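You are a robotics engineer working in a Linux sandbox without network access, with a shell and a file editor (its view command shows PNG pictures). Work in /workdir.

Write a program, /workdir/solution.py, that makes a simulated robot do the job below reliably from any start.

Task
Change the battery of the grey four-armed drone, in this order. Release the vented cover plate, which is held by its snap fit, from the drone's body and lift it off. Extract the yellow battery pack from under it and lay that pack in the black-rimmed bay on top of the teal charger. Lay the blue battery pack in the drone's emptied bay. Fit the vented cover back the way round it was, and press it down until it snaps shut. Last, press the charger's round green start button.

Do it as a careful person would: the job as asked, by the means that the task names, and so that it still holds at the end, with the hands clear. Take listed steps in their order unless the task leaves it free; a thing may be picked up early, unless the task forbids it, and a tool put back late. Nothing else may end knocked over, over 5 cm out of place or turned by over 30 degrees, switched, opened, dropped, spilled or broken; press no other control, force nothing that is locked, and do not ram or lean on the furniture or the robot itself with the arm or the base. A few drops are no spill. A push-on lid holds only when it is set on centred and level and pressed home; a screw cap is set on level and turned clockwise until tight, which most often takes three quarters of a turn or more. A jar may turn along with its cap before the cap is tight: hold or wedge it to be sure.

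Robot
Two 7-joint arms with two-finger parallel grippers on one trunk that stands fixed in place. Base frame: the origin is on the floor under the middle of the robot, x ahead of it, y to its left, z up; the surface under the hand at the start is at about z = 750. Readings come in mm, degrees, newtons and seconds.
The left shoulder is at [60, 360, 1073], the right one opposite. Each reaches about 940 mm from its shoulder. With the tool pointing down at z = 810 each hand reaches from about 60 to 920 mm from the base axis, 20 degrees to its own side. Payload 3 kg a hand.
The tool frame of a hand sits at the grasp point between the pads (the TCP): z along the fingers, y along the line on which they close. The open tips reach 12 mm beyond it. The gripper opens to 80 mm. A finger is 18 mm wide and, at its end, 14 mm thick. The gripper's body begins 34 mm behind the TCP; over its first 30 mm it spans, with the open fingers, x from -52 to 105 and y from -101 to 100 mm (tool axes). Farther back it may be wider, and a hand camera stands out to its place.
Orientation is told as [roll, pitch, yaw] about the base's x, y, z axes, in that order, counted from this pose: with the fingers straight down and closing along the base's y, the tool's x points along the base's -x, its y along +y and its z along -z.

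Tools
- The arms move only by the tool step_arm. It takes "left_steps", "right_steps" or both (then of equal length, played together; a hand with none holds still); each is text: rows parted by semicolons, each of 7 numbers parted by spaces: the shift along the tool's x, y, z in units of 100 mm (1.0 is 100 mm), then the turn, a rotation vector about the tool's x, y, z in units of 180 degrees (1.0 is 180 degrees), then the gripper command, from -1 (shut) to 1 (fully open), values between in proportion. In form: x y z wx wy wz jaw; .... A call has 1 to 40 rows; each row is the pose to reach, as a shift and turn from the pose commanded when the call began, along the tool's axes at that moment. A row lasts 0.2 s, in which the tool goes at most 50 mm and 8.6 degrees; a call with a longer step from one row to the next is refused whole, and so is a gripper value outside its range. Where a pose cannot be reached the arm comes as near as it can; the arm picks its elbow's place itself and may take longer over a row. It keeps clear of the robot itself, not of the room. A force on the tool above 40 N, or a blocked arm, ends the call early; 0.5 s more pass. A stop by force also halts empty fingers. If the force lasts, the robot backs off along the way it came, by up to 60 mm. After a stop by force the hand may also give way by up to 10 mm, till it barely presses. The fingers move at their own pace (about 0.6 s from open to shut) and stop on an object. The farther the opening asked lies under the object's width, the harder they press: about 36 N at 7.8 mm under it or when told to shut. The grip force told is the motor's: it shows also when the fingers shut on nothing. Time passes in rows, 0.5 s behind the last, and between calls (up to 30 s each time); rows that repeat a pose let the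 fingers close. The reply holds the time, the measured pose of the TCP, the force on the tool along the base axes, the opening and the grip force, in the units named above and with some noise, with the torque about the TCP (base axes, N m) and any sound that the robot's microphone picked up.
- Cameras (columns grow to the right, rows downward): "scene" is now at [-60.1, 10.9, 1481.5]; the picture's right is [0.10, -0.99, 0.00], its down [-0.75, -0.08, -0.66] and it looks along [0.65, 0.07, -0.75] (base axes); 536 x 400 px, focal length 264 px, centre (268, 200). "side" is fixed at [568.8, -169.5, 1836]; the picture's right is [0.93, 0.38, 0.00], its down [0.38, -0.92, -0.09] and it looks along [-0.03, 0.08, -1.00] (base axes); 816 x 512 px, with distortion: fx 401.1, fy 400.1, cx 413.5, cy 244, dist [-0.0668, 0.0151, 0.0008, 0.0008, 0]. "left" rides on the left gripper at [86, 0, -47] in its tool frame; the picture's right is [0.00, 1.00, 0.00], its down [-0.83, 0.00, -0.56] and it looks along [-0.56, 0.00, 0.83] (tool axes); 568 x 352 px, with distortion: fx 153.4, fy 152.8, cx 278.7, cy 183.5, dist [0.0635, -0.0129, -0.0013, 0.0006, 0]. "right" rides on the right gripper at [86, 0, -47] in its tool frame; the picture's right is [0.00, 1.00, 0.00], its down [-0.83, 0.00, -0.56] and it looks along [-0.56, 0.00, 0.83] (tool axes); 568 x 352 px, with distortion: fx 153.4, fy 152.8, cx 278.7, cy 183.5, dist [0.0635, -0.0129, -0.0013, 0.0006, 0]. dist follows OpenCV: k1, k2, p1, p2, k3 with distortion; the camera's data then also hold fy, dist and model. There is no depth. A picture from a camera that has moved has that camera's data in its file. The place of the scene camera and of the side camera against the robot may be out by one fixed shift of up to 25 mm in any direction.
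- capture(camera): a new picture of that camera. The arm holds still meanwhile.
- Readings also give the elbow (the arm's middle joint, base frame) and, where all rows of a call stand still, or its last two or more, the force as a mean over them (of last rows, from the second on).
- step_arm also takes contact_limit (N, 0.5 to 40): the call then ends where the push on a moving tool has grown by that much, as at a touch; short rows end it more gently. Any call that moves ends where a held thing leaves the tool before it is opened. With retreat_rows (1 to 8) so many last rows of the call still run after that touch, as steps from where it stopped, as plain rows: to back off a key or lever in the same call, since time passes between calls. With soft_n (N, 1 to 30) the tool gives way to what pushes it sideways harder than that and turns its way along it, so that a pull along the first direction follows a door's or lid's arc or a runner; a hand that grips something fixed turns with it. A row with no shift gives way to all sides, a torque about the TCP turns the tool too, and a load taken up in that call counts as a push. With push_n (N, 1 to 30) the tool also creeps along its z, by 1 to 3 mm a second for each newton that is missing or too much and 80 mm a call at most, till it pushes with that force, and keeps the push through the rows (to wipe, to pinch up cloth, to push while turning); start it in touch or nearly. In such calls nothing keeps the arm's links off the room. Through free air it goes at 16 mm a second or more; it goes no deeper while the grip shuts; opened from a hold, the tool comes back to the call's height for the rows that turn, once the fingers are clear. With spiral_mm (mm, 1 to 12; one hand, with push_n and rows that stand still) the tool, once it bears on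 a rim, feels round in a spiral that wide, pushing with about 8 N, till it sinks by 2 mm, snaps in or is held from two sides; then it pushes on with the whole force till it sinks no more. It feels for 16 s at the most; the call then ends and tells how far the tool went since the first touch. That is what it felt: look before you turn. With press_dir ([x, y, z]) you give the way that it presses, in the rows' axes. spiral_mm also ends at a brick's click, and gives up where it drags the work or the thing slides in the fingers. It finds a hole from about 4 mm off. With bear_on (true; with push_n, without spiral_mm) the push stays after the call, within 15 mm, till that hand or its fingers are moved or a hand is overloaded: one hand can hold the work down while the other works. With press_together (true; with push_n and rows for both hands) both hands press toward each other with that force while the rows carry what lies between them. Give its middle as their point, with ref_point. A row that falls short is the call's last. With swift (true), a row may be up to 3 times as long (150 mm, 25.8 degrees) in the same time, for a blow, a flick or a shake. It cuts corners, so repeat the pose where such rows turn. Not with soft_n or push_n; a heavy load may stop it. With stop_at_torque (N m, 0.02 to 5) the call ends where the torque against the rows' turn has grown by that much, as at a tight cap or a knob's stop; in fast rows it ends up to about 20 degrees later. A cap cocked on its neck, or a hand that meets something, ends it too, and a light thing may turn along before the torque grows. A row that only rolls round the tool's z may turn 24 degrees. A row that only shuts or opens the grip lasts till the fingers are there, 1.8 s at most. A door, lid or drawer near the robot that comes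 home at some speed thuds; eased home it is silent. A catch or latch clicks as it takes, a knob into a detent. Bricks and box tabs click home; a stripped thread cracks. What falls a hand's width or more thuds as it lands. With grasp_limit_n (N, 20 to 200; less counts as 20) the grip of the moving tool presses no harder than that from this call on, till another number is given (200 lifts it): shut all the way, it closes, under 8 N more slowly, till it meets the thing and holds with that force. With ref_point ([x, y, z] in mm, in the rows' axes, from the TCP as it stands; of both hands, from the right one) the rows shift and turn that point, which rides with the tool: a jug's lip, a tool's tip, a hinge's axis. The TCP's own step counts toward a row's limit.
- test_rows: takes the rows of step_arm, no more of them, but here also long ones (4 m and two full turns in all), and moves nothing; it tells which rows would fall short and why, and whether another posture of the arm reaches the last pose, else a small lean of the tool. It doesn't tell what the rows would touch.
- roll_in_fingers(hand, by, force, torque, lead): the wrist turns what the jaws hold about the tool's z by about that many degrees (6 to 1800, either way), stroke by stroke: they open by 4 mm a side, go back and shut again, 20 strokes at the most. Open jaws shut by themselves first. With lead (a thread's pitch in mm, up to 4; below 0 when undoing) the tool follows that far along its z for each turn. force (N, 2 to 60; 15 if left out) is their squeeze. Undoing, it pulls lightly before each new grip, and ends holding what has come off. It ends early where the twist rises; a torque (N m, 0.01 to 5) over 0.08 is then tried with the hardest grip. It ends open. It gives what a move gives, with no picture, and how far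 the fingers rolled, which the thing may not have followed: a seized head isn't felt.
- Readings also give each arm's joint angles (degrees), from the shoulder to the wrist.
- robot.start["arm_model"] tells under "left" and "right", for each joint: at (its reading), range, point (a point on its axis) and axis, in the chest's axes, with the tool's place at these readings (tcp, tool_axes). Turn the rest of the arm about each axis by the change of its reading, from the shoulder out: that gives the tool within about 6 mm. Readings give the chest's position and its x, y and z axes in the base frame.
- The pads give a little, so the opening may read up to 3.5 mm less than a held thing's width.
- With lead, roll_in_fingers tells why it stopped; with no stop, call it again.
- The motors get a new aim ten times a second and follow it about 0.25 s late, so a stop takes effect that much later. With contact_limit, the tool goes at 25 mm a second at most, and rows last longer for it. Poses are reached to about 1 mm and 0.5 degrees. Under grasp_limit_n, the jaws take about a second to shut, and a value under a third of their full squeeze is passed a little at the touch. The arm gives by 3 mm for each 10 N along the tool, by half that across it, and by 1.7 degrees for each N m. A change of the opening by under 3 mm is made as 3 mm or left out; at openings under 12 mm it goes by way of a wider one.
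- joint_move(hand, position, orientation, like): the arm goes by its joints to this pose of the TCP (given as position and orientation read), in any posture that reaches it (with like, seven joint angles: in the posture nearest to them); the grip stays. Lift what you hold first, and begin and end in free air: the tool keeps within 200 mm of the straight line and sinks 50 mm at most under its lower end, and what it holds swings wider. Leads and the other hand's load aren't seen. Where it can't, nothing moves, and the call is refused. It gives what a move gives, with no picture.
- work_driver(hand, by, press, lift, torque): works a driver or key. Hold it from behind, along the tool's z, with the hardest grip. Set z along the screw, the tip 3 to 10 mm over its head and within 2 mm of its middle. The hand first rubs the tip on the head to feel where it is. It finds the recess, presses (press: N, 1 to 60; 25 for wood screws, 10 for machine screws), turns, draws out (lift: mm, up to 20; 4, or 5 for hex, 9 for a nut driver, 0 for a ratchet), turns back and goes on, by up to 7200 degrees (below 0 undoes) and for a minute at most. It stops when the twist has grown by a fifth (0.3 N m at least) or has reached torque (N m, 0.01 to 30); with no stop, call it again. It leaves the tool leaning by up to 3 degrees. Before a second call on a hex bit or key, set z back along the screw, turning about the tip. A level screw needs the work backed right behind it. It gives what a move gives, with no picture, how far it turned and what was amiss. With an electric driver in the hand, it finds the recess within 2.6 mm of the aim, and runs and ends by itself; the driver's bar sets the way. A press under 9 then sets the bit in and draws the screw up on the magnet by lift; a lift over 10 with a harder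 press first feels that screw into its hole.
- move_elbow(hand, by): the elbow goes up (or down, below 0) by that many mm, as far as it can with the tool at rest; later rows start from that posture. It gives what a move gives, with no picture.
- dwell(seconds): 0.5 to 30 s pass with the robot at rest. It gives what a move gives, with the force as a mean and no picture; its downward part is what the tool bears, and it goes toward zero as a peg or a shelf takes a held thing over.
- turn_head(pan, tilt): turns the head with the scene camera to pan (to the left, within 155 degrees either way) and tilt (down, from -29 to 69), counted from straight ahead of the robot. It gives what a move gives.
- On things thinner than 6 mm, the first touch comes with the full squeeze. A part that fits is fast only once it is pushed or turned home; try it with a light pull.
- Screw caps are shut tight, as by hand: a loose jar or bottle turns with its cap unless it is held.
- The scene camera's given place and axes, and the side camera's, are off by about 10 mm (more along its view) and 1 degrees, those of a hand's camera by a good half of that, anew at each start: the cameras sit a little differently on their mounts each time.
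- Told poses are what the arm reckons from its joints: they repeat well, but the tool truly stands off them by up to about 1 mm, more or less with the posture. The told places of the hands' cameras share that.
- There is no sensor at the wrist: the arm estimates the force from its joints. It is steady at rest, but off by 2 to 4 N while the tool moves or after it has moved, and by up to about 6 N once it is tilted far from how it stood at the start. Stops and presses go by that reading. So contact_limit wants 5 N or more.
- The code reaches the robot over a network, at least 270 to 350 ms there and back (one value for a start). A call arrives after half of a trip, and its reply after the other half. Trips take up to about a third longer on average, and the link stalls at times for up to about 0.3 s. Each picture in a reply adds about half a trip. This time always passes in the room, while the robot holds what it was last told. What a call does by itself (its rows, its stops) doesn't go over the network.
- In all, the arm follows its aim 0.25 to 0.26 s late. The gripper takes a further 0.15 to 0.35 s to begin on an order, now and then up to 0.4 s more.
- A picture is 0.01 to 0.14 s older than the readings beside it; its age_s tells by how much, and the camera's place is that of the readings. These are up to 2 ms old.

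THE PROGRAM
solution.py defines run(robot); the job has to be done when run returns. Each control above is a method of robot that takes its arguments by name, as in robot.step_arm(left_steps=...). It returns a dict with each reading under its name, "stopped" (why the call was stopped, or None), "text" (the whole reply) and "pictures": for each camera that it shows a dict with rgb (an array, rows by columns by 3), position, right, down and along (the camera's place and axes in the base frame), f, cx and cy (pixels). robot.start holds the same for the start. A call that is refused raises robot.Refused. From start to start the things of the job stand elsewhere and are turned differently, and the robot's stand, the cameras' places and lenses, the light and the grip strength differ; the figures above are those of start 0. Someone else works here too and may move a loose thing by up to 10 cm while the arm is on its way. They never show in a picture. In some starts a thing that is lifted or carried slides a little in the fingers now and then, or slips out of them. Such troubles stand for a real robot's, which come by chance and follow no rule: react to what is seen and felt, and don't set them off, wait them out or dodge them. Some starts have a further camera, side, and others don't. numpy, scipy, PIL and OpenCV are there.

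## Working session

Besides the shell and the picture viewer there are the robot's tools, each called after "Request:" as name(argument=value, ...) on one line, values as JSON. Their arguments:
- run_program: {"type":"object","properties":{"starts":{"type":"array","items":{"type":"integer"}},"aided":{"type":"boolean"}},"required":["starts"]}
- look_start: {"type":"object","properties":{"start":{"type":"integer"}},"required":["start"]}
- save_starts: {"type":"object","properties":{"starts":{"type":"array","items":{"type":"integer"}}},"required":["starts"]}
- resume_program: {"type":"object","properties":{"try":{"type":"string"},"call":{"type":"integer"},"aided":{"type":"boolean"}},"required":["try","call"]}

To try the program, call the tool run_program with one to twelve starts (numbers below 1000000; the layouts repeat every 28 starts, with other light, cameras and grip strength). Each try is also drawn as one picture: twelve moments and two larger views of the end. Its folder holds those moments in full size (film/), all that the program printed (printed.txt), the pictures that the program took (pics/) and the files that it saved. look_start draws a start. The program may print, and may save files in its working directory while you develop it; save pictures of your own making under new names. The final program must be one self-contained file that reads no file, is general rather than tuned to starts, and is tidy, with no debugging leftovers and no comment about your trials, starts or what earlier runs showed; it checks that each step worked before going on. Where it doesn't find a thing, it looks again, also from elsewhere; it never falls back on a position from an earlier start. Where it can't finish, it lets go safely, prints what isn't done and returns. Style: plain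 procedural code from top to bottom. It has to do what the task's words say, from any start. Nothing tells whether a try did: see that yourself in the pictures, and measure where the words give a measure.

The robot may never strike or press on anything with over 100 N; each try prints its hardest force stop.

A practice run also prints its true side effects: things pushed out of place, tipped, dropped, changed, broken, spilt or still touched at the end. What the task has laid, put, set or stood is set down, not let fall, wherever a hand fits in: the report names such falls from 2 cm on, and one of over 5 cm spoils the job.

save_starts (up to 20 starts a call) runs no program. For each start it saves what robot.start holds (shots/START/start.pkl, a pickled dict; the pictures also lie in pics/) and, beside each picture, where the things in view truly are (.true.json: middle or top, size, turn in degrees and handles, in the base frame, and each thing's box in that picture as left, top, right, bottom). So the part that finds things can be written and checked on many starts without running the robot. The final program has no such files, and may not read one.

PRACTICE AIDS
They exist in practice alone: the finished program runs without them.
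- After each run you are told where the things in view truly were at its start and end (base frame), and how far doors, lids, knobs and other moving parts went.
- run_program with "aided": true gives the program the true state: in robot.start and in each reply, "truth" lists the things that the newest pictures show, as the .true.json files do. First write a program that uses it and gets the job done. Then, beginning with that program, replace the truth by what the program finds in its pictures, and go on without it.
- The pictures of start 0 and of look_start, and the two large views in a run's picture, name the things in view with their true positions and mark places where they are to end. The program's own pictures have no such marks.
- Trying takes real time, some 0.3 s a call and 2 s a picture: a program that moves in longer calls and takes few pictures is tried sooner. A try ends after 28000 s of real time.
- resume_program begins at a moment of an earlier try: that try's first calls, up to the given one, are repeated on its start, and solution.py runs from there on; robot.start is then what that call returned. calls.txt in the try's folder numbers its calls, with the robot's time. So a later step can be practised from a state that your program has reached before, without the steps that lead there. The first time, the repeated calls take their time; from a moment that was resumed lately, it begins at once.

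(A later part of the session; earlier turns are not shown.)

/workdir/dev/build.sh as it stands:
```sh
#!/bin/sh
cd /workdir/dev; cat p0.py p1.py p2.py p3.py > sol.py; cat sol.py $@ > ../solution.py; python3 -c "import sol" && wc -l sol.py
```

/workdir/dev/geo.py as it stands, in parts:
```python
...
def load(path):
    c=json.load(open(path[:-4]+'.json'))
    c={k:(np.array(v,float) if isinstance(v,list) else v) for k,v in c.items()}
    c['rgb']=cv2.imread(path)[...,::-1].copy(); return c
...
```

```bash
cd /workdir; cat dev/p3.py; 
```

```text
# ---------------------------------------------------------------- finding things

LEVEL = [5, 5, 0.05, 0.05, 0.05, 3]
FLAT = [5, 5, 1, 0.2, 0.2, 3]
FREE = [8, 8, 8, 12, 12, 8]
ANY_YAW = range(0, 360, 6)
REST = {"left": pose([420, 430, TABLE + 250]), "right": pose([440, -260, TABLE + 190], 0, 18)}
LOOKOUTS = {
    "left": [pose([430, y, TABLE + 190], -40, 18) for y in (380, 150)],
    "right": [pose([x, y, TABLE + 190], *angles) for x, y, *angles in ((440, -260, 0, 18), (470, -500, 10, -5), (440, 20, 40, 18))],
}


def spot(name, view):
    """A rough pose of the thing from a picture of the whole table, or None."""
    if name == "charger":
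        score, T = teal_spot(view, pose([650, -100, TABLE + 30]), (350, 550))
        return T @ pose([0, 0, 0], -90) @ pose([-25, 31, 0]) if score > 0.1 else None
    if name in LABELS:
        matches = search(LABELS[name], view, pose([400, -100, TABLE + 20]), (250, 430), range(0, 360, 10), cell=2)
        return next((T for score, T in matches if score > 0.5 and has_hue(name, view, T)), None)
    shape, z = (BRIM, TABLE + 25) if name == "cover" else (DRONE, TABLE + 54)
    score, T = search(shape, view, pose([420, 100, z]), (200, 380), range(0, 360, 5), cell=3 if name == "cover" else 4)[0]
    return T if score > 0.4 else None


def guesses(name, hand):
    """Where to look for a thing: where it was last seen, then wherever the head or the hand sights it."""
    if name in state["known"]:
        yield state["known"][name]
    T = spot(name, look("scene"))
    if T is not None:
        yield T
    for lookout in LOOKOUTS[hand]:
        if not reached(hand, lookout):
            continue
        for camera in (hand, "scene"):
            T = spot(name, look(camera))
            if T is not None:
                yield T


def recognise_flat(fine, coarse, least, view, guess):
    agree, T = find(fine, view, guess, FLAT, 12, (-3, 0, 3))
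    if agree < least:
        rough = search(coarse, view, guess, 130, ANY_YAW, cell=2)[0][1]
        agree, T = find(fine, view, rough, FLAT, 10, (-4, -2, 0, 2, 4))
    return agree / least, T


def in_drone(pack):
    return np.hypot(*seen_from(state["known"]["drone"], pack)[:2, 3]) < 20


def recognise_pack(name, view, guess):
    """The label tells its distance poorly, so a level pack is put at the nearest height at which it can rest.

    Only the label's stripe tells which end is +; where glare hides it, the view doesn't count as sure."""
    label, agree, T = LABELS[name], 0, guess
    for reach, *scope in ((20, (-6, 0, 6, 174, 180, 186)), (120, range(0, 360, 8)), (120, range(0, 360, 8), np.geomspace(0.7, 1.5, 8))):
        if agree < 0.75:
            share, found = find(label, view, levelled(guess), FREE, reach, *scope)
            if share > agree and (reach < 120 or has_hue(name, view, found)):
                agree, T = share, found
    if measure(label[np.isclose(label[:, 1], STRIPE)], view, T, 1)[2].mean() < 0.7:
        agree, T = min(agree, 0.62), T @ pose([0, 0, 0], 180 * (seen_from(guess, T)[0, 0] < 0))
    z = min(state["table"] + np.array([23 if in_drone(T) else 20, 50]), key=lambda z: abs(T[2, 3] - z))
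    if abs(T[2, 3] - z) < 15:
        eye = camera_pose(view)[:3, 3]
        place = pose(eye + (T[:3, 3] - eye) * (z - eye[2]) / (T[2, 3] - eye[2]), yaw_of(T))
        if tilt_of(T) < 10:
            T = fit(label, view, place, LEVEL)[1]
        else:
            share, level = find(label, view, place, LEVEL, 10)
            T = level if share > 0.65 else T
    return agree / 0.68, T


def recognise_cover(view, guess):
    """A loose cover may lie on the drone, on the table, or aslant between the two."""
    best = find(VENTS, view, guess, FREE, 12, (-3, 0, 3), np.geomspace(0.88, 1.06, 7))
    rests = [shifted(at_height(levelled(guess), state["table"] + z), [0, 0, 0, roll, pitch, 0])
             for z, roll, pitch in ((54, 0, 0), (17, 0, 0), (40, 0, -22), (40, 0, 22), (40, -20, 0), (40, 20, 0))]
    for rest in rests:
        if best[0] < 0.88:
            best = max(best, find(VENTS, view, rest, FREE, 80, range(-32, 33, 4), np.geomspace(0.86, 1.12, 7)), key=first)
    for rest in rests:
        if best[0] < 0.75:
            rough = search(np.vstack([BRIM, VENTS[::4]]), view, rest, 110, range(0, 360, 8), (0.85, 1, 1.15), 2)[0][1]
            best = max(best, find(VENTS, view, rough, FREE, 14, (-6, -3, 0, 3, 6), np.geomspace(0.9, 1.1, 7)), key=first)
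    agree, T = best
    return agree / 0.7 * (5 < T[2, 3] - state["table"] < 85 and tilt_of(T) < 45), T


def recognise(name, view, guess):
    """The thing's pose in a close view, and how sure that is: from 1 on it can be trusted."""
    if name in LABELS:
        return recognise_pack(name, view, guess)
    if name == "cover":
        return recognise_cover(view, guess)
    if name == "charger":
        return recognise_flat(PANEL, CASE, 0.45, view, guess)
    return recognise_flat(TUB, DRONE, 0.5, view, guess)


def locate(name, hand, vantage):
    """Looks at a thing from vantage(its pose) till it is seen well from there; returns its pose and that view."""
    for guess in guesses(name, hand):
        doubts = 0
        for _ in range(6):
            aside = pose([(0, 0, 0), (20, -45, 10), (-20, 45, 0)][doubts])
            if not reached(hand, leaned(hand, drawn_in(hand, vantage(guess) @ aside))):
                break
            view = look(hand)
            sure, T = recognise(name, view, guess)
            if sure >= 1 and near(T, guess, 25, 12):
                state["known"][name] = T
                return T, view
            doubts += int(sure < 1)
            if sure < 0.5 or doubts > 2:
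                break
            guess = T if sure > 0.75 else guess
    raise Setback(f"the {name} is nowhere to be seen")


# ---------------------------------------------------------------- the drone and its cover

BRIM_GRIP = pose([28, -2, -5.4], 1.5)
TOP_GRIP = pose([28, -2, 6], 1.5)
CUP_GRIP = pose([64.5, 130.5, -28], 245, -20)
LANE = [(0, 0, 12), (-35, 0, 12), (-70, -4, 12), (-105, -9, 12), (-140, -15, 11), (-222, -32, 8)]
STUDIES = {
    "right": [(0, 0, 160), (0, 30, 130), (85, 0, 95), (170, 0, 95)],
    "left": [(0, 0, 160), (0, 30, 130), (-175, 0, 95), (-100, 0, 90)],
}


def aimed_at(T, yaw, pitch, distance):
    """The hand's pose whose camera looks at T's origin from that distance."""
    hand = pose([0, 0, 0], yaw, pitch)
    sight = np.array([-86, 0, 47]) + distance * np.array([np.sin(np.radians(22)), 0, -np.cos(np.radians(22))])
    return pose(T[:3, 3] - hand[:3, :3] @ sight, yaw, pitch)


def study_drone(hand, guess):
    """Looks at the closed drone from several sides, which also tells how the camera sits on the hand."""
    views, poses, mount, T = [], [], np.zeros(6), guess
    for angles in STUDIES[hand]:
        travel(hand, aimed_at(T, *angles))
        view = {**look(hand), "mount": mount}
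        if not views:
            T = search(DRONE, view, T, 130, range(0, 360, 4), (0.9, 1, 1.1), 3)[0][1]
        agree, seen = find(VENTS, view, T, [5, 5, 5, 2, 2, 3], 14, (-4, -2, 0, 2, 4), np.geomspace(0.88, 1.12, 9))
        if agree < 0.7:
            return None
        views.append(view)
        poses.append(fit(CLOSED, view, seen, [1] * 6)[1])
        mount, T, miss = calibrate(CLOSED, views, poses, TABLE + 54)
        if miss > 0.4:
            return None
    state["mount"][hand] = mount
    return levelled(T)


def beside(drone):
    """Where the right hand waits while the left one works over the drone."""
    return pose(drone[:3, 3] + [70, -320, 70], 100)


def find_drone():
    travel("left", REST["left"])
    for guess in guesses("drone", "right"):
        drone = study_drone("right", guess)
        if drone is not None:
            break
    else:
        raise Setback("the drone is nowhere to be seen")
    state["known"]["drone"], state["table"] = drone, drone[2, 3] - 54
    travel("right", beside(drone))
    cover = study_drone("left", drone)
    if cover is None or not near(cover, drone, 4, 2):
        raise Setback("the two hands don't see the drone in the same place")
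    state["known"]["cover"], state["link"] = cover, seen_from(drone, cover)


def seat_of_cover():
    """The drone's pose as the left hand reckons it."""
    return state["known"]["drone"] @ state["link"]


def over_cover(cover):
    """A loose cover may be off its last known place, so it is looked at from farther back."""
    back = pose([0 if state["latched"] else -35, 0, 0])
    return at_height(levelled(cover @ BRIM_GRIP) @ back, max(cover[2, 3] + 32, CLEAR))


def pinch_cover(grip, squeeze=200):
    """Shuts the fingers on the cover and tells the width they hold."""
    settle("left", grip @ pose([0, 0, 14]))
    move("left", grip, step=4, contact_limit=7)
    state["width"] = jaws("left", 0, grasp_limit_n=squeeze)
    if not 53 < state["width"] < 76:
        raise Setback("the fingers missed the cover")
    return state["width"]


def pull_cover(grip):
    """Eases the pinched cover upward, and tells whether it has popped and come clear of the body."""
    for _ in range(8):
        if state["latched"] and opening("left") > 67.8:
            play("left", [[0, 0, -0.014, 0, 0, 0]] * 2)
    if state["latched"] or opening("left") < 67.5:
        return False
    move("left", raised(grip, 11), step=3)
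    caught = move("left", hand_pose("left") @ pose([0, 5, 0]), step=1.5, contact_limit=7)
    return not caught and not state["latched"] and opening("left") > 66


def release_cover(cover):
    """The right hand holds the drone by one of its arms while the left one pulls the cover off.

    Too deep a grip pinches the body as well; too shallow a one slides up the dome, and the fingers close in."""
    cup, grip = state["known"]["drone"] @ CUP_GRIP, cover @ BRIM_GRIP
    jaws("right", 56)
    travel("right", cup @ pose([0, 0, 60]))
    try:
        for _ in range(6):
            if pinch_cover(grip) > 68.3:
                if state["jaw"]["right"] > 0:
                    move("right", cup, step=10, contact_limit=10)
                    if not 25 < jaws("right", 0) < 40:
                        raise Setback("the fingers missed the drone's arm")
                if pull_cover(grip):
                    state["load"]["left"] = ("cover", np.linalg.inv(BRIM_GRIP))
                    return
                move("left", raised(grip, 2), step=2, contact_limit=7)
            grip = raised(grip, 0.7 if opening("left") > 68.8 else -0.9)
            jaws("left", 80)
        raise Setback("the cover didn't come loose")
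    finally:
        if "left" not in state["load"]:
            jaws("left", 80)
        jaws("right", 56)
        move("right", hand_pose("right") @ pose([0, 0, 70]), beside(state["known"]["drone"]))


def grip_cover(cover):
    """Takes up the loose cover lightly by its top, since the fingers can't get below a brim that rests on something."""
    pinch_cover(cover @ TOP_GRIP, 20)
    state["load"]["left"] = ("cover", seen_from(hand_pose("left"), cover))
    if turned_over("left"):
        set_aside("left", at_height(seat_of_cover() @ pose([-185, 0, 0]), state["table"] + 17) @ TOP_GRIP)
        raise Setback("the cover lay too near the shoulder")


def hold_cover():
    jaws("left", 80)
    cover, _ = locate("cover", "left", over_cover)
    if state["latched"]:
        cover = levelled(cover)
        state["known"]["drone"] = cover @ np.linalg.inv(state["link"])
    if near(cover, seat_of_cover(), 8, 8):
        release_cover(cover)
    else:
        grip_cover(cover)


def carry_cover(places):
    """Carries the cover low through places counted from its seat; higher, once it has slid in the fingers."""
    for place in places:
        slid = opening("left") < state["width"] - 2
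        goal = raised(seat_of_cover() @ pose(place) @ np.linalg.inv(state["load"]["left"][1]), 22 * slid)
        rise("left", goal[2, 3])
        move("left", goal, step=15)


def take_cover_off():
    """Lifts the cover over the pack, and ends with it held low over the table behind the drone."""
    if "left" not in state["load"]:
        hold_cover()
    here = seen_from(seat_of_cover() @ BRIM_GRIP, hand_pose("left"))[0, 3]
    carry_cover([(x, y, z + 12 * (x > -120)) for x, y, z in LANE[:-1] if x < here - 10] + LANE[-1:])


def cover_in_hand():
    """The cover's pose in the hand, as seen now or else as last known; it may have pivoted between the pads."""
    view, hand, held = look("left"), hand_pose("left"), state["load"]["left"][1]
    for roll, pitch in sorted(product((0, 12, -12), (0, 7, -7, 14, -14, -22)), key=np.linalg.norm):
        guess = shifted(hand, [0, 0, 0, roll, pitch, 0]) @ held
        agree, cover = find(VENTS, view, guess, FREE, 12, (-3, 0, 3), np.geomspace(0.88, 1.06, 7))
        if agree > 0.7:
            state["load"]["left"] = ("cover", seen_from(hand, cover))
            break
    return state["load"]["left"][1]


def set_cover_on():
    carry_cover(LANE[-2::-1])
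    for _ in range(3):
        grip = seat_of_cover() @ np.linalg.inv(cover_in_hand())
        if near(hand_pose("left"), raised(grip, 12), 1.5, 1):
            break
        settle("left", raised(grip, 12))
    move("left", raised(grip, -2), step=2, contact_limit=6)
    jaws("left", 80)
    state["known"]["cover"] = seat_of_cover()


def fit_cover():
    if not state["latched"]:
        take_cover_off()
        drone, _ = locate("drone", "right", lambda T: T @ pose([-25, 0, 41], 180))
        travel("right", beside(drone))
        set_cover_on()
    cover, _ = locate("cover", "left", over_cover)
    if not state["latched"] and not near(cover, seat_of_cover(), 4, 4):
        raise Setback("the cover doesn't lie square on the drone")
    jaws("left", 0)
    for force in (12, 22):
        settle("left", levelled(cover) @ pose([0, 0, 20]))
        move("left", levelled(cover) @ pose([0, 0, 2]), step=2, contact_limit=force)
        rise("left")
        if state["latched"]:
            return travel("left", REST["left"])
    raise Setback("the cover didn't snap shut")


# ---------------------------------------------------------------- the packs and the button

# Each pack's new place, the heights there of its seated label and of the bay's rim, and how far the fingers may open.
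HOMES = {"yellow pack": ("charger", 20, 8, 44), "blue pack": ("drone", -31, -24, 33)}


def pack_grip(pack):
    """With the camera over the pack's + end, unless the wrist can't turn that far."""
    grip = levelled(pack) @ pose([0, 0, 1.2], 180)
    return grip if abs(wrist_twist("right", grip)) < 135 else grip @ pose([0, 0, 0], 180)


def over_pack(pack):
    return at_height(pack_grip(pack), max(pack[2, 3] + 40, CLEAR))


def straddle(name, grip):
    """Lowers the fingers round the pack, by an end if something lies close beside its middle; tells how far along."""
    for spread, along in ((46, 0), (33, 0), (33, 24), (33, -24)):
        if spread != state["jaw"]["right"]:
            jaws("right", spread)
        goal = grip @ pose([along, 0, 0])
        settle("right", raised(goal, 22))
        move("right", goal, step=6, contact_limit=7)
        if hand_pose("right")[2, 3] < goal[2, 3] + 4.5:
            return along
        move("right", at_height(hand_pose("right"), goal[2, 3] + 22), step=10)
    raise Setback(f"there is no room for the fingers beside the {name}")


def pick_pack(name, pack):
    grip = leaned("right", pack_grip(pack))
    move("right", raised(grip, 28), step=15)
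    sure, seen = recognise(name, look("right"), pack)
    if sure < 0.75 or not near(levelled(seen), levelled(pack), 6, 5):
        state["known"][name] = seen if sure >= 0.75 else pack
        raise Setback(f"the {name} isn't where it was a moment ago")
    grip = levelled(seen) @ seen_from(levelled(pack), grip)
    along = straddle(name, grip)
    if not 22 < jaws("right", 0) < 29:
        jaws("right", 40)
        raise Setback(f"the fingers missed the {name}")
    state["load"]["right"] = (name, seen_from(hand_pose("right"), seen))
    if along:
        set_aside("right", grip @ pose([2.5 * along, 0, 0]))


def fetch_pack(name):
    """Takes the pack up from wherever it lies, unless that is its place already; tells whether the hand has it.

    A turned-over wrist can only turn back empty, so it first sets the pack where the usual posture reaches it."""
    for _ in range(5):
        if "right" in state["load"]:
            rise("right")
            return True
        jaws("right", 46)
        pack, _ = locate(name, "right", over_pack)
        place, seat, *_ = HOMES[name]
        if near(pack, state["known"][place] @ pose([0, 0, seat]), 7, 7):
            return False
        pick_pack(name, pack)
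        if "right" in state["load"] and turned_over("right"):
            grip, bearing = hand_pose("right"), bearing_of("right", pack)
            outside = pose([340, 0, state["table"] + 21], yaw_of(grip) - bearing)
            set_aside("right", pose([*SHOULDER["right"], 0], np.clip(bearing, 10, 45)) @ outside)
    raise Setback(f"the arm finds no good posture for the {name}")


def pack_in_hand(view):
    """The pack's pose in the hand. Its distance from the camera is too unsure to tell a small lengthwise slide."""
    name, grasped = state["load"]["right"]
    hand = hand_pose("right")
    agree, pack = find(LABELS[name], view, hand @ grasped, [5, 1, 5, 1, 10, 1], 14, (0,), np.geomspace(0.72, 1.08, 9))
    if agree < 0.5:
        return grasped
    held = seen_from(hand, pack)
    ray = held[:3, 3] - seen_from(hand, camera_pose(view))[:3, 3]
    if abs(grasped[0, 3] - held[0, 3]) < 4.5:
        held[:3, 3] += ray * (grasped[0, 3] - held[0, 3]) / ray[0]
    return held


def gate():
    """The free lane in front of the charger."""
    return at_height(state["known"]["charger"] @ pose([-40, -400, 0], 180), CLEAR)


def over_bay(place, T, reversed_pack):
    if place == "charger":
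        return T @ (pose([10, -30, 75]) if reversed_pack else pose([-40, -30, 75], 180))
    return T @ (pose([25, 0, 41]) if reversed_pack else pose([-25, 0, 41], 180))


def lay_pack(name):
    """Lays the held pack into its bay, + to +."""
    place, seat, rim, spread = HOMES[name]
    reversed_pack = state["load"]["right"][1][0, 0] > 0
    bay, view = locate(place, "right", lambda T: over_bay(place, T, reversed_pack))
    entry = bay @ pose([0, 0, rim + 20])
    move("right", raised(entry @ np.linalg.inv(pack_in_hand(view)), 18), step=15)
    view = look("right")
    sure, seen = recognise(place, view, bay)
    if sure >= 1 and not near(seen, bay, 4, 2):
        raise Setback(f"the {place} isn't where it was a moment ago")
    held = pack_in_hand(view)
    for x, y in ((0, 0), (2.5, 0), (-2.5, 0), (0, 2), (0, -2), (5, 0), (-5, 0), (7.5, 0), (-7.5, 0)):
        grip = entry @ pose([x, y, 0]) @ np.linalg.inv(held)
        settle("right", raised(grip, 7))
        move("right", raised(grip, seat - rim - 24), step=3, contact_limit=6)
        if hand_pose("right")[2, 3] < grip[2, 3] - 4.5:
            break
        move("right", raised(hand_pose("right"), 7), step=10)
    else:
        raise Setback(f"the {name} doesn't go into the bay")
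    jaws("right", spread)
    state["known"][name] = bay @ pose([0, 0, seat])
    rise("right")
    bay, view = locate(place, "right", lambda T: over_bay(place, T, reversed_pack))
    sure, pack = recognise(name, view, bay @ pose([0, 0, seat]))
    if sure < 0.7 or not near(pack, bay @ pose([0, 0, seat]), 7, 7):
        raise Setback(f"the {name} doesn't lie in the bay")


def find_charger():
    travel("left", REST["left"])
    state["known"]["charger"] = next(guesses("charger", "right"), None)
    if state["known"]["charger"] is None:
        del state["known"]["charger"]
        raise Setback("the charger is nowhere to be seen")


def yellow_to_charger():
    state["known"].setdefault("yellow pack", state["known"]["drone"] @ pose([0, 0, -4]))
    if fetch_pack("yellow pack"):
        if hand_pose("right")[0, 3] < gate()[0, 3] + 100:
            travel("right", gate())
        lay_pack("yellow pack")
    travel("right", raised(gate(), 20))


def blue_to_drone():
    if fetch_pack("blue pack"):
        drone = state["known"]["drone"]
        if not near(hand_pose("right"), drone, 130, 360):
            travel("right", at_height(pose(drone[:3, 3] + [0, -170, 0], 120), CLEAR))
        lay_pack("blue pack")


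def press_start():
    jaws("right", 0)
    lane = state["known"]["charger"] @ pose([-20, -340, 120], 2)
    if hand_pose("right")[0, 3] < lane[0, 3] + 100:
        travel("right", lane)
    charger, _ = locate("charger", "right", lambda T: T @ pose([16, -66, 80], 2))
    button = levelled(charger) @ pose(BUTTON, 2)
    move("right", raised(button, 30), step=20)
    settle("right", raised(button, 16))
    state["clicked"], idle = False, state["reading"]["right_force"][2]
    for _ in range(11):
        play("right", [[0, 0, 0.005, 0, 0, 0], [0, 0, 0.01, 0, 0, 0]])
        if state["clicked"] or state["reading"]["right_force"][2] > idle + 15:
            break
    move("right", raised(button, 30), charger @ pose([16, -66, 80], 2), step=20)
    if not state["clicked"]:
        raise Setback("the button didn't click")


def draw_back():
    travel("right", state["known"]["charger"] @ pose([-20, -340, 120], 2))


def let_go():
    """Sets down what the hands hold, if possible where it was taken up, and draws them back."""
    for hand in ("right", "left"):
        try:
            if hand in state["load"]:
                name, grasped = state["load"][hand]
                with suppress(Setback):
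                    travel(hand, at_height(levelled(state["known"][name] @ np.linalg.inv(grasped)), CLEAR))
                move(hand, at_height(hand_pose(hand), state["table"] + 10), step=5, contact_limit=7)
            jaws(hand, min(80, opening(hand) + 12))
            rise(hand, CLEAR + 30)
        except (Setback, state["robot"].Refused) as why:
            print(f"The {hand} hand stays where it is: {why}.")


STEPS = [
    ("find the charger", find_charger),
    ("find the drone", find_drone),
    ("release the cover and lift it off", take_cover_off),
    ("lay the yellow pack in the charger", yellow_to_charger),
    ("lay the blue pack in the drone", blue_to_drone),
    ("snap the cover back on", fit_cover),
    ("press the start button", press_start),
    ("draw the hand back", draw_back),
]


def work(steps):
    for number, (words, step) in enumerate(steps):
        for _ in range(8):
            try:
                step()
                break
            except (Setback, state["robot"].Refused) as why:
                print(f"Trying to {words}: {why}.")
        else:
            let_go()
            print("Not done: " + "; ".join(words for words, _ in steps[number:]) + ".")
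            return
    print("The battery is changed and the charger started.")


def run(robot):
    state.update(robot=robot, reading=robot.start, jaw={"left": 80, "right": 80}, load={}, known={}, table=TABLE, latched=True,
                 mount={camera: np.zeros(6) for camera in ("left", "right", "scene")})
    work(STEPS)
```

```bash
cd /workdir; cat dev/dbg.py dev/chk.py dev/c.py; ls runs | tail -30
```

```text
# ==== DEBUG
import pickle, time
np.set_printoptions(precision=1, suppress=True, linewidth=220)
NOTES=[]; LOG=[]; TRUTH={}; SNAP={}; COUNT=[0]
def _six(T): return np.r_[T[:3,3],Rotation.from_matrix(T[:3,:3]).as_euler('xyz',degrees=True)]
def _fmt(x):
    if isinstance(x,np.ndarray) and x.shape==(4,4): return str(_six(x))
    if isinstance(x,tuple): return ' '.join(_fmt(y) for y in x)
    if isinstance(x,float): return '%.2f'%x
    if isinstance(x,dict) or callable(x) or (isinstance(x,np.ndarray) and x.ndim>1): return ''
    return str(x)
def _wrap(name):
    f=globals()[name]
    def g(*a,**k):
        t=time.time(); r=f(*a,**k); NOTES.append('    %s(%s) -> %s  %.1fs'%(name,_fmt(tuple(x for x in a if isinstance(x,str))),_fmt(r),time.time()-t)); return r
    globals()[name]=g
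for _n in ('spot','recognise','study_drone','cover_in_hand','pack_in_hand'): _wrap(_n)
class _Robot:
    def __init__(s,r): s.r=r; s.Refused=r.Refused; s.start=r.start
    def __getattr__(s,n):
        f=getattr(s.r,n)
        def g(**k):
            COUNT[0]+=1
            try: r=f(**k)
            except s.r.Refused as e: NOTES.append('%d REFUSED %s %s'%(COUNT[0],n,str(e)[:200])); raise
            TRUTH.update({x['name']:x for x in r.get('truth',[])})
            if n=='capture':
                c=k['camera']; LOG.append(dict(tag=str(COUNT[0]),name=c,cam=r['pictures'][c],truth=dict(TRUTH),mount=state['mount'][c],reading={a:b for a,b in state['reading'].items() if a not in('pictures','truth')}))
                NOTES.append('%d capture %s #%d '%(COUNT[0],c,len(LOG)-1)+' '.join('%s%s %s t%s'%(x['name'][:7],x.get('centre',x.get('top')),x.get('yaw'),x.get('tilt')) for x in r.get('truth',[]) if 'pack' in x['name'] or 'cover' in x['name'] or 'drone battery' in x['name']).replace('.0',''))
            elif n=='test_rows':
                if 'every row' not in r['text']: NOTES.append('%d test %s'%(COUNT[0],r['text'][:160]))
            else:
                h=k.get('hand') or ('left' if 'left_steps' in k else 'right')
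                NOTES.append('%d %.0fs %s %s %s %s F%s o%.1f j%s %s %s'%(COUNT[0],r['t'],n[:5],h,r[h+'_position'],r[h+'_orientation'],r[h+'_force'],r[h+'_opening'],[int(j) for j in r[h+'_joint angles']],r.get('heard') or '',(r['stopped'] or '')[:70]+(' SHORT' if 'out of reach' in r['text'] else '')))
            return r
        return g
def _step(words,f):
    def g():
        SNAP[COUNT[0]]=pickle.dumps({k:v for k,v in state.items() if k not in('robot','reading')}); NOTES.append('== %s @%d'%(words,COUNT[0]))
        try: f()
        except Setback as e: NOTES.append('!! %s'%e); raise
    return words,g
STEPS=[_step(*s) for s in STEPS]
_run=run
def run(robot):
    try: _run(_Robot(robot))
    finally:
        open('notes.txt','w').write('\n'.join(NOTES)); pickle.dump(LOG,open('log.pkl','wb')); pickle.dump(SNAP,open('snap.pkl','wb'))
import sys,glob,re,os
for d in sorted(glob.glob('/workdir/runs/%s_*'%sys.argv[1]),key=lambda d:int(d.split('start')[-1])):
    L=open(d+'/notes.txt').read().split('\n')
    v=[m for l in L for m in re.findall(r'vented ?(\[.*?\] \S+ t\S+)',l)]
    snd=[s for l in L if re.match(r'\d+ \d+s',l) for s in re.findall(r"pop|snap|click|thud|crack",l)]
    F=max(max(map(abs,eval(m))) for l in L for m in re.findall(r' F(\[.*?\])',l))
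    print(os.path.basename(d),'cover',v[-1],snd,'Fmax',F,'setbacks',sum(l.startswith('!!') for l in L),'short',sum('SHORT' in l for l in L),'refused',sum('REFUSED' in l for l in L),'joint',sum(' joint ' in l and 'test' not in l for l in L))
"""c.py run start from [count]: compact notes"""
import sys,re
L=open('/workdir/runs/%s_start%s/notes.txt'%tuple(sys.argv[1:3])).read().split('\n')
i=next(k for k,l in enumerate(L) if re.search(sys.argv[3],l)); n=int(sys.argv[4]) if len(sys.argv)>4 else 40
J='j' in sys.argv[5:]; last={}
for l in L[i:i+n]:
    m=re.match(r'(\d+) (\d+)s (\w+) (\w)\w+ (\[.*?\]) (\[.*?\]) F(\[.*?\]) o(\S+) j(\[.*?\]) (.*)',l)
    if m:
        p,o,F=(eval(m.group(k)) for k in (5,6,7))
        print(m.group(1),m.group(4).upper()+('' if m.group(3)=='step_' else ' '+m.group(3)),'%.0f %.0f %.1f|%.0f %.0f %.0f'%(*p,*o),'F%.0f,%.0f,%.0f'%tuple(F) if max(map(abs,F))>3.5 else '','o'+m.group(8),m.group(9).replace(' ','') if J else '',re.sub(r'stopped in row \d+ \(\w+ hand\): the ','',m.group(10))[:28].strip())
    elif ' capture ' in l:
        head=' '.join(l.split()[:4]).replace('capture ',''); out=''
        for nm,v in re.findall(r'(yellow|blue ba|vented|drone b) ?(\[.*?\] \S+ t\S+)',l):
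            if last.get(nm)!=v: out+=' '+nm[0]+v.replace(' ','',2).replace('None','')
            last[nm]=v
        print(head+out)
    else: print(re.sub(r'\s+',' ',l).replace('hand would fall short','').replace('recognise','')[:150 if 'test' in l else 90])
039_start42
039_start43
039_start44
039_start45
039_start46
039_start47
040_start46
040_start48
040_start49
040_start50
040_start51
040_start52
040_start53
040_start54
040_start55
040_start56
040_start57
040_start58
041_start59
041_start60
041_start61
041_start62
041_start63
041_start64
041_start65
041_start66
041_start67
041_start68
041_start69
041_start70
```

```bash
cd /workdir; grep -n '^==\|^!!' runs/041_start65/notes.txt; python3 dev/res.py 041_start65 70
```

```text
1:== find the charger @0
5:== find the drone @3
27:== release the cover and lift it off @31
51:== lay the yellow pack in the charger @55
67:!! the yellow pack slipped out of the fingers
68:== lay the yellow pack in the charger @70
83:!! the fingers missed the yellow pack
84:== lay the yellow pack in the charger @83
97:!! the fingers missed the yellow pack
98:== lay the yellow pack in the charger @94
110:!! the fingers missed the yellow pack
111:== lay the yellow pack in the charger @104
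124:!! the fingers missed the yellow pack
125:== lay the yellow pack in the charger @115
138:!! the fingers missed the yellow pack
139:== lay the yellow pack in the charger @126
152:!! the fingers missed the yellow pack
153:== lay the yellow pack in the charger @137
166:!! the fingers missed the yellow pack
1083 sol.py
[0, 3, 31, 55, 70, 83, 94, 104, 115, 126, 137]
```

Request:
resume_program(try="runs/041_start65", call=70, aided=true)

```text
start 65: the program ran to its end; ended at 289 s after 122 calls; force stops 0; side effects: none; picture: runs/042_start65/film.png
truly, at the start (base frame, mm): drone frame middle [365.0, 187.0, 780.0], turned -90.0 degrees; yellow battery pack middle [365.0, 169.0, 790.0], turned -90.0 degrees; charger bay top [812.0, -344.0, 780.0], turned -90.0 degrees; blue battery pack middle [466.0, -80.0, 760.0], turned 8.0 degrees; drone battery bay top [365.0, 169.0, 753.0], turned -102.0 degrees; charger start button middle [746.0, -420.0, 782.0], slid to -0.0 (shut 0.0, open 2.0); vented cover middle [369.0, 170.0, 796.0], turned -90.0 degrees; space key middle [565.0, 167.0, 755.0], slid to -0.0 (shut 0.0, open 1.0); left alt key middle [562.0, 236.0, 755.0], slid to -0.0 (shut 0.0, open 1.0); letter v key middle [582.0, 196.0, 756.0], slid to -0.0 (shut 0.0, open 1.0); letter c key middle [581.0, 214.0, 756.0], slid to -0.0 (shut 0.0, open 1.0); letter b key middle [582.0, 177.0, 756.0], slid to -0.0 (shut 0.0, open 1.0); function key middle [561.0, 262.0, 755.0], slid to -0.0 (shut 0.0, open 1.0); letter x key middle [580.0, 233.0, 756.0], slid to -0.0 (shut 0.0, open 1.0); letter n key middle [583.0, 159.0, 756.0], slid to -0.0 (shut 0.0, open 1.0); letter z key middle [580.0, 251.0, 756.0], slid to -0.0 (shut 0.0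, open 1.0)
truly, at the end (base frame, mm): drone frame middle [363.0, 186.0, 780.0], turned -90.0 degrees; yellow battery pack middle [812.0, -344.0, 790.0], turned -90.0 degrees; charger bay top [812.0, -344.0, 780.0], turned -90.0 degrees; blue battery pack middle [364.0, 169.0, 763.0], turned -102.0 degrees; drone battery bay top [363.0, 169.0, 753.0], turned -102.0 degrees; charger start button middle [746.0, -420.0, 782.0], slid to -0.0 (shut 0.0, open 2.0); brushless motor middle [498.0, -332.0, 762.0], turned -70.0 degrees; brushless motor middle [512.0, -381.0, 762.0], turned -25.0 degrees; brushless motor middle [549.0, -334.0, 762.0], turned 60.0 degrees; brushless motor middle [531.0, -426.0, 762.0], turned -170.0 degrees; orange propeller middle [505.0, -475.0, 753.0], turned -62.0 degrees; steel parts dish middle [638.0, -400.0, 771.0], turned -90.0 degrees; insulating tape middle [632.0, -225.0, 759.0], turned -90.0 degrees; red printed clip middle [430.0, 485.0, 763.0], turned -90.0 degrees; spare drone shell middle [422.0, 489.0, 765.0], turned -90.0 degrees; grey printed clip middle [414.0, 503.0, 762.0], turned -90.0 degrees
truly, parts that move: charger start button slides from 0 (shut) to 2 (open) mm: -0 at the start, -0 to 1.4 on the way, -0 at the end; space key slides from 0 (shut) to 1 (open) mm: -0 at the start, -0 to -0 on the way, -0 at the end; left alt key slides from 0 (shut) to 1 (open) mm: -0 at the start, -0 to -0 on the way, -0 at the end; letter v key slides from 0 (shut) to 1 (open) mm: -0 at the start, -0 to -0 on the way, -0 at the end; letter c key slides from 0 (shut) to 1 (open) mm: -0 at the start, -0 to -0 on the way, -0 at the end; letter b key slides from 0 (shut) to 1 (open) mm: -0 at the start, -0 to -0 on the way, -0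 at the end; function key slides from 0 (shut) to 1 (open) mm: -0 at the start, -0 to -0 on the way, -0 at the end; letter x key slides from 0 (shut) to 1 (open) mm: -0 at the start, -0 to -0 on the way, -0 at the end
Trying to lay the blue pack in the drone: the blue pack slipped out of the fingers.
The battery is changed and the charger started.
```

```bash
cd /workdir; python3 dev/c.py 042 65 '==' 70; python3 dev/res.py 041_start65 126
```

```text
== lay the yellow pack in the charger @70
71 R 403 -137 831.3|0 -0 90  o46.2  
73 right #0 y[396,-84,760] -90 t0 b[466,-80,760] 8 t0 d[363,169,753] -102 t v[384,395,804] -90 t0
 (yellow pack) -> 1.38 [396.7 -85.4 769.7 -0. -0. -90. ] 1.5s
75 R 397 -85 832.3|0 0 90  o46.2  
76 right #1
 (yellow pack) -> 1.35 [397. -84.9 769.7 -0. -0. -90. ] 0.4s
77 R 397 -85 799.2|-0 -0 90  o46.2  
78 right #2
 (yellow pack) -> 1.47 [397.1 -85. 769.7 -0. -0. -90. ] 0.3s
79 R 397 -85 792.1|0 0 90  o46.2  
80 R 397 -85 793.6|-0 0 90  o46.2  
81 R 397 -86 782.3|-0 0 90 F1,-0,4 o45.9  force on the tool changed b
82 R 397 -85 793.2|-0 0 90  o46.2  
83 R 397 -85 793.1|0 0 90  o33.0  
84 R 397 -85 793.2|-0 0 90  o33.0  
85 R 397 -86 770.2|-0 0 90  o33.0  
86 R 397 -86 770.3|-0 0 90  o25.5  
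87 R 397 -85 832.1|-0 0 90  o25.5  
89 R 425 -310 831.8|-0 0 90  o25.5  
91 R 795 -313 855.3|-0 0 90  o25.5  
92 right #3 y[795,-311,845] -90 t0 v[384,395,804] -91 t0
 (charger) -> 1.41 [ 812.7 -345. 779.6 -0. -0.1 -90.1] 0.5s
 pack_in_hand() -> [ 0.6 -0.8 -0.9 -0.3 -0. 179.9] 0.4s
93 R 812 -345 826.1|0 0 90  o25.5  
94 right #4 y[811,-343,815] -90 t0
 (charger) -> 1.12 [ 812.9 -346.4 779.7 -0. -0.2 -89.9] 0.6s
 pack_in_hand() -> [ 0.6 -0.9 -0.4 -0.3 -0.1 -180. ] 0.3s
95 R 812 -346 814.2|-1 0 90  o25.5  
96 R 812 -345 815.5|-0 -0 90  o25.5  
97 R 812 -346 800.5|0 0 90  o25.5  force on the tool changed b
98 R 812 -346 800.5|-0 0 90  o44.5  
99 R 812 -346 831.5|-0 0 90  o44.5  
101 R 783 -306 855.0|0 0 90  o44.5  
102 right #5 y[812,-344,790] -90 t0
 (charger) -> 1.31 [ 812.7 -346.6 778.9 -0.1 -0.2 -90.5] 0.6s
 (yellow pack) -> 1.27 [ 813.2 -345. 799.7 0. -0. -90.4] 0.4s
104 R 413 -304 852.6|0 0 90  o44.5  
== lay the blue pack in the drone @104
105 R 413 -302 853.3|0 0 90  o44.5  
106 scene #6
 spot(blue pack) -> [466. -92. 770. 0. 0. 10.] 2.0s
108 R 466 -92 832.2|0 0 -170  o44.5  
109 right #7
 (blue pack) -> 1.42 [466.9 -81. 769.7 -0. -0. 7.1] 0.3s
110 R 467 -81 798.5|0 -0 -173  o44.5  
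111 right #8
 (blue pack) -> 1.45 [466.9 -80.9 769.7 -0. -0. 7.8] 0.3s
112 R 467 -81 793.4|0 0 -172  o44.5  
113 R 467 -81 793.6|0 0 -172  o44.5  
114 R 466 -80 770.3|-0 -0 -172  o44.5  
115 R 466 -80 770.3|-0 -0 -172  o25.5  
116 R 467 -81 832.1|0 -0 -172  o25.5  
118 R 367 -1 832.6|0 0 120  o0.0  held thing left the tool; t
!! the blue pack slipped out of the fingers
== lay the blue pack in the drone @118
119 R 367 -1 832.5|0 0 120  o45.6  
121 right #9 b[357,-8,760] -59 t0
 (blue pack) -> 0.91 [356.6 -9. 769.7 0. -0. -59.3] 0.3s
123 R 385 32 841.9|0 -0 121  o45.6  
124 right #10 v[384,396,804] -91 t0
 (blue pack) -> 1.36 [357.6 -8.4 769.7 0. -0. -58.8] 0.3s
125 R 357 -9 798.8|-0 0 121  o45.6  
126 right #11 v[384,395,804] -91 t0
 (blue pack) -> 1.23 [357.3 -8.4 769.7 -0. -0. -58.8] 0.7s
127 R 357 -9 793.3|0 -0 121  o45.6  
128 R 357 -8 792.4|0 -0 121  o45.6  
129 R 358 -9 771.0|0 -0 121  o45.6  
130 R 358 -9 771.0|0 -0 121  o25.5  
131 R 358 -10 831.8|0 -0 121  o25.5  
1083 sol.py
[0, 3, 31, 55, 70, 83, 94, 104, 115, 126, 137]
```

Request:
resume_program(try="runs/041_start65", call=126, aided=true)

```text
start 65: the program ran to its end; ended at 359 s after 106 calls; force stops 3, the hardest at 40 N; side effects: none; picture: runs/043_start65/film.png
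truly, at the start (base frame, mm): drone frame middle [365.0, 187.0, 780.0], turned -90.0 degrees; yellow battery pack middle [365.0, 169.0, 790.0], turned -90.0 degrees; charger bay top [812.0, -344.0, 780.0], turned -90.0 degrees; blue battery pack middle [466.0, -80.0, 760.0], turned 8.0 degrees; drone battery bay top [365.0, 169.0, 753.0], turned -102.0 degrees; charger start button middle [746.0, -420.0, 782.0], slid to -0.0 (shut 0.0, open 2.0); vented cover middle [369.0, 170.0, 796.0], turned -90.0 degrees; space key middle [565.0, 167.0, 755.0], slid to -0.0 (shut 0.0, open 1.0); left alt key middle [562.0, 236.0, 755.0], slid to -0.0 (shut 0.0, open 1.0); letter v key middle [582.0, 196.0, 756.0], slid to -0.0 (shut 0.0, open 1.0); letter c key middle [581.0, 214.0, 756.0], slid to -0.0 (shut 0.0, open 1.0); letter b key middle [582.0, 177.0, 756.0], slid to -0.0 (shut 0.0, open 1.0); function key middle [561.0, 262.0, 755.0], slid to -0.0 (shut 0.0, open 1.0); letter x key middle [580.0, 233.0, 756.0], slid to -0.0 (shut 0.0, open 1.0); letter n key middle [583.0, 159.0, 756.0], slid to -0.0 (shut 0.0, open 1.0); letter z key middle [580.0, 251.0, 756.0], slid to -0.0 (shut 0.0, open 1.0)
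truly, at the end (base frame, mm): drone frame middle [363.0, 187.0, 780.0], turned -90.0 degrees; yellow battery pack middle [812.0, -343.0, 790.0], turned -90.0 degrees; charger bay top [812.0, -344.0, 780.0], turned -90.0 degrees; blue battery pack middle [363.0, 170.0, 763.0], turned -102.0 degrees; drone battery bay top [363.0, 169.0, 753.0], turned -102.0 degrees; charger start button middle [746.0, -420.0, 782.0], slid to -0.0 (shut 0.0, open 2.0); brushless motor middle [498.0, -332.0, 762.0], turned -70.0 degrees; brushless motor middle [512.0, -381.0, 762.0], turned -25.0 degrees; brushless motor middle [549.0, -334.0, 762.0], turned 60.0 degrees; brushless motor middle [531.0, -426.0, 762.0], turned -170.0 degrees; orange propeller middle [505.0, -475.0, 753.0], turned -62.0 degrees; steel parts dish middle [638.0, -400.0, 771.0], turned -90.0 degrees; insulating tape middle [632.0, -225.0, 759.0], turned -90.0 degrees; red printed clip middle [430.0, 485.0, 763.0], turned -90.0 degrees; spare drone shell middle [422.0, 489.0, 765.0], turned -90.0 degrees; grey printed clip middle [414.0, 503.0, 762.0], turned -90.0 degrees
truly, parts that move: charger start button slides from 0 (shut) to 2 (open) mm: -0 at the start, -0 to 1.9 on the way, -0 at the end; space key slides from 0 (shut) to 1 (open) mm: -0 at the start, -0 to -0 on the way, -0 at the end; left alt key slides from 0 (shut) to 1 (open) mm: -0 at the start, -0 to -0 on the way, -0 at the end; letter v key slides from 0 (shut) to 1 (open) mm: -0 at the start, -0 to -0 on the way, -0 at the end; letter c key slides from 0 (shut) to 1 (open) mm: -0 at the start, -0 to -0 on the way, -0 at the end; letter b key slides from 0 (shut) to 1 (open) mm: -0 at the start, -0 to -0 on the way, -0 at the end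; function key slides from 0 (shut) to 1 (open) mm: -0 at the start, -0 to -0 on the way, -0 at the end; letter x key slides from 0 (shut) to 1 (open) mm: -0 at the start, -0 to -0 on the way, -0 at the end
The battery is changed and the charger started.
```

```bash
cd /workdir; python3 dev/c.py 043 65 '==' 150
```

```text
== lay the yellow pack in the charger @126
127 R 433 -259 762.6|0 0 93  o45.9  
128 R 433 -260 831.9|0 0 93  o45.9  
130 R 411 -84 831.7|0 0 92  o45.9  
131 right #0 b[466,-80,760] 8 t0 d[363,169,753] -102 t v[384,395,804] -91 t0
 (yellow pack) -> 0.37 [416. -99. 769.7 0. -0. -93.2] 13.0s
132 scene #1 y[425,-310,760] -90 t0
 spot(yellow pack) -> [ 422. -332. 770. 0. 0. -90.] 2.1s
134 R 422 -332 830.6|0 -1 90  o45.9  
135 right #2
 (yellow pack) -> 1.38 [ 425.9 -311.3 769.7 -0. -0. -90.6] 0.2s
136 R 426 -311 798.9|0 0 89  o45.9  
137 right #3
 (yellow pack) -> 1.47 [ 425.4 -310.9 769.7 -0. -0. -90.1] 0.4s
138 R 425 -311 793.5|0 -0 90  o45.9  
139 R 426 -311 793.4|-0 0 90  o45.9  
140 R 426 -311 771.0|0 -0 90  o45.9  
141 R 426 -311 770.7|0 -0 90  o25.5  
142 R 425 -311 831.6|0 -0 90  o25.5  
145 R 795 -310 853.7|0 -0 90  o25.5  
146 right #4 y[795,-308,843] -90 t0
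 (charger) -> 1.44 [ 813. -345. 779.8 -0. -0. -90.1] 0.4s
 pack_in_hand() -> [ 0.4 -1.5 -0.7 -0.3 -0.6 179.9] 0.3s
147 R 812 -346 827.1|-0 -0 90  o25.5  
148 right #5 y[812,-344,816] -90 t0
 (charger) -> 1.18 [ 812.7 -344.6 778.8 0.1 -0.1 -89.9] 0.6s
 pack_in_hand() -> [ 0.4 -0.4 -1.4 -0.3 -0.7 180. ] 0.3s
149 R 813 -345 816.3|-0 -1 90  o25.5  
150 R 812 -346 816.0|-0 -1 90  o25.5  
151 R 812 -345 800.8|-0 -0 90  o25.5  force on the tool changed b
152 R 812 -345 800.8|-0 -0 90  o44.5  
153 R 812 -345 831.0|-0 -0 90  o44.5  
155 R 783 -306 855.0|0 0 90  o44.5  
156 right #6 y[812,-343,790] -90 t0
 (charger) -> 1.26 [ 812.5 -345.6 778.3 -0. -0.2 -90.4] 0.9s
 (yellow pack) -> 1.27 [ 813.3 -344.2 799.7 0. -0. -90.2] 0.4s
158 R 412 -301 851.8|-0 0 89  o44.5  
== lay the blue pack in the drone @158
159 R 413 -301 852.0|-0 0 89  o44.5  
160 scene #7
 spot(blue pack) -> [466. -92. 770. 0. 0. 10.] 2.3s
162 R 466 -92 831.6|0 -0 -170  o44.5  
163 right #8
 (blue pack) -> 1.47 [467. -80.8 769.7 -0. -0. 7.2] 0.3s
164 R 467 -80 799.0|-0 -0 -173  o44.5  
165 right #9
 (blue pack) -> 1.44 [467.2 -80.7 769.7 -0. -0. 7.5] 0.5s
166 R 467 -81 792.8|0 0 -173  o44.5  
167 R 467 -81 792.9|0 -0 -173  o44.5  
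168 R 467 -81 770.9|-0 0 -172  o44.5  
169 R 467 -81 771.0|-0 0 -172  o25.5  
170 R 468 -81 832.1|-0 0 -172  o25.5  
172 R 366 -1 831.8|0 0 120  o25.5  
174 R 371 193 844.0|0 0 78  o25.5  
175 right #10 b[371,194,831] -102 t0
 (drone) -> 1.54 [ 364. 168.7 804. -0.1 -0. -101.9] 0.6s
 pack_in_hand() -> [ -0.1 -0.3 -3. -0.4 0.1 180. ] 0.3s
176 R 363 169 821.7|-0 -0 78  o25.5  
177 right #11 b[363,170,808] -102 t0
 (drone) -> 1.18 [ 364.2 168.5 803.4 -0.1 -0. -101.9] 0.7s
 pack_in_hand() -> [ -0.1 -0.9 -4. -0.4 0.1 179.9] 0.3s
178 R 363 169 811.4|-1 0 78  o25.5  
179 R 363 168 810.6|-0 0 78  o25.5  
180 R 363 169 792.5|0 0 78  o25.5  force on the tool changed b
181 R 363 169 792.5|0 0 78  o33.3  
182 R 363 168 831.6|0 0 78  o33.3  
184 R 369 193 845.6|0 0 78  o33.3  
185 right #12 b[363,170,763] -102 t0
 (drone) -> 1.79 [ 364.4 168.5 803.5 -0.1 -0.1 -101.9] 0.6s
 (blue pack) -> 1.38 [ 364.1 168.9 772.7 -0. -0. -101.9] 0.4s
== snap the cover back on @185
186 L 370 366 807.6|-0 -0 -100  o69.2  
188 right #13 v[381,395,804] -90 t1
 (drone) -> 1.80 [ 364.3 168.4 803.5 -0.1 -0.1 -101.9] 0.7s
190 R 435 -152 874.3|-0 -0 100  o33.3  
191 L 369 366 810.1|-0 -0 -100  o69.2  
192 L 369 282 809.9|0 -0 -100  o69.2  
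193 L 368 246 810.9|-0 -0 -100  o69.2  
194 L 366 211 811.6|-0 0 -100  o69.2  
195 L 363 177 811.2|0 0 -100  o69.2  
196 L 356 142 810.9|0 0 -100  o69.2  
197 left #14 v[367,172,807] -90 t0
 cover_in_hand() -> [-29.3 1.6 5.4 0.3 -0.3 -2.3] 3.0s
198 L 356 140 810.8|-1 0 -99  o69.2  
199 L 358 140 811.7|-1 0 -99  o69.2  
200 left #15 v[368,169,808] -90 t0
 cover_in_hand() -> [-28.8 1.2 5.5 0.3 -0.4 -2.3] 2.4s
201 L 357 141 800.5|-0 0 -99  o69.2  force on the tool changed b
202 L 357 141 800.5|-0 0 -99  o80.1  
203 L 356 141 831.4|-0 0 -99  o80.1  
205 L 362 176 836.9|-0 0 -100  o80.1  
206 left #16 v[368,170,797] -90 t0
 (cover) -> 1.41 [ 363.1 168.9 806. -0.2 0.1 -101.7] 0.5s
207 L 362 176 836.8|-0 0 -100  o0.0  
208 L 364 169 826.6|-0 0 -102  o0.0  
209 L 363 168 825.5|-0 0 -102  o0.0  
210 L 364 168 817.7|0 0 -102  o0.0  snap force on the tool chang
211 L 363 168 831.7|0 0 -102  o0.0  
213 L 420 431 1000.1|0 -0 0  o0.0  
== press the start button @213
214 R 435 -151 874.6|-0 0 100  o0.0  
215 test right : row 25, 26 (row 25: joint 2, 7 at its end (1 is at the shoulder); short by 1.0 mm and 11.0 degrees; another posture of the arm reac
217 R joint 473 -323 898.8|-0 -0 -89  o0.0  
219 R 746 -360 858.2|-0 -0 -88  o0.0  
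220 right #17
 (charger) -> 1.36 [ 812.3 -345.2 779.2 -0.1 -0.1 -90.1] 0.3s
221 R 747 -421 814.5|0 0 -88  o0.0  
222 R 746 -421 801.2|0 -0 -88  o0.0  
223 R 747 -421 798.9|-0 -0 -88  o0.0  
224 R 746 -421 798.4|-0 -0 -88  o0.0  
225 R 746 -421 797.3|-0 -0 -88  o0.0  
226 R 746 -421 796.6|-0 -0 -88  o0.0  
227 R 746 -421 795.9|-0 -0 -88  o0.0  
228 R 746 -421 795.1|-0 -0 -88  o0.0  click
229 R 746 -421 812.9|-0 -0 -88  o0.0  
230 R 746 -361 859.8|0 -0 -88  o0.0  
== draw the hand back @230
232 R 472 -324 900.1|0 -0 -88  o0.0  
```

```bash
cd /workdir; python3 - <<'E'
import pickle,cv2,numpy as np
L=pickle.load(open('runs/042_start65/log.pkl','rb'))
print({k:v for k,v in L[0]['truth'].items() if 'pack' in k})
ims=[cv2.resize(L[i]['cam']['rgb'][:, 100:470],None,fx=1.6,fy=1.6,interpolation=cv2.INTER_CUBIC) for i in (0,2)]
cv2.imwrite('v/a.png',np.hstack(ims)[...,::-1])
E
```

```text
{'yellow battery pack': {'name': 'yellow battery pack', 'centre': [396.0, -84.0, 760.0], 'size': [70.0, 26.0, 20.0], 'yaw': -90.0, 'tilt': 0, 'foot_top_z': [750.0, 770.0]}, 'blue battery pack': {'name': 'blue battery pack', 'centre': [466.0, -80.0, 760.0], 'size': [70.0, 26.0, 20.0], 'yaw': 8.0, 'tilt': 0, 'foot_top_z': [750.0, 770.0]}}
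```

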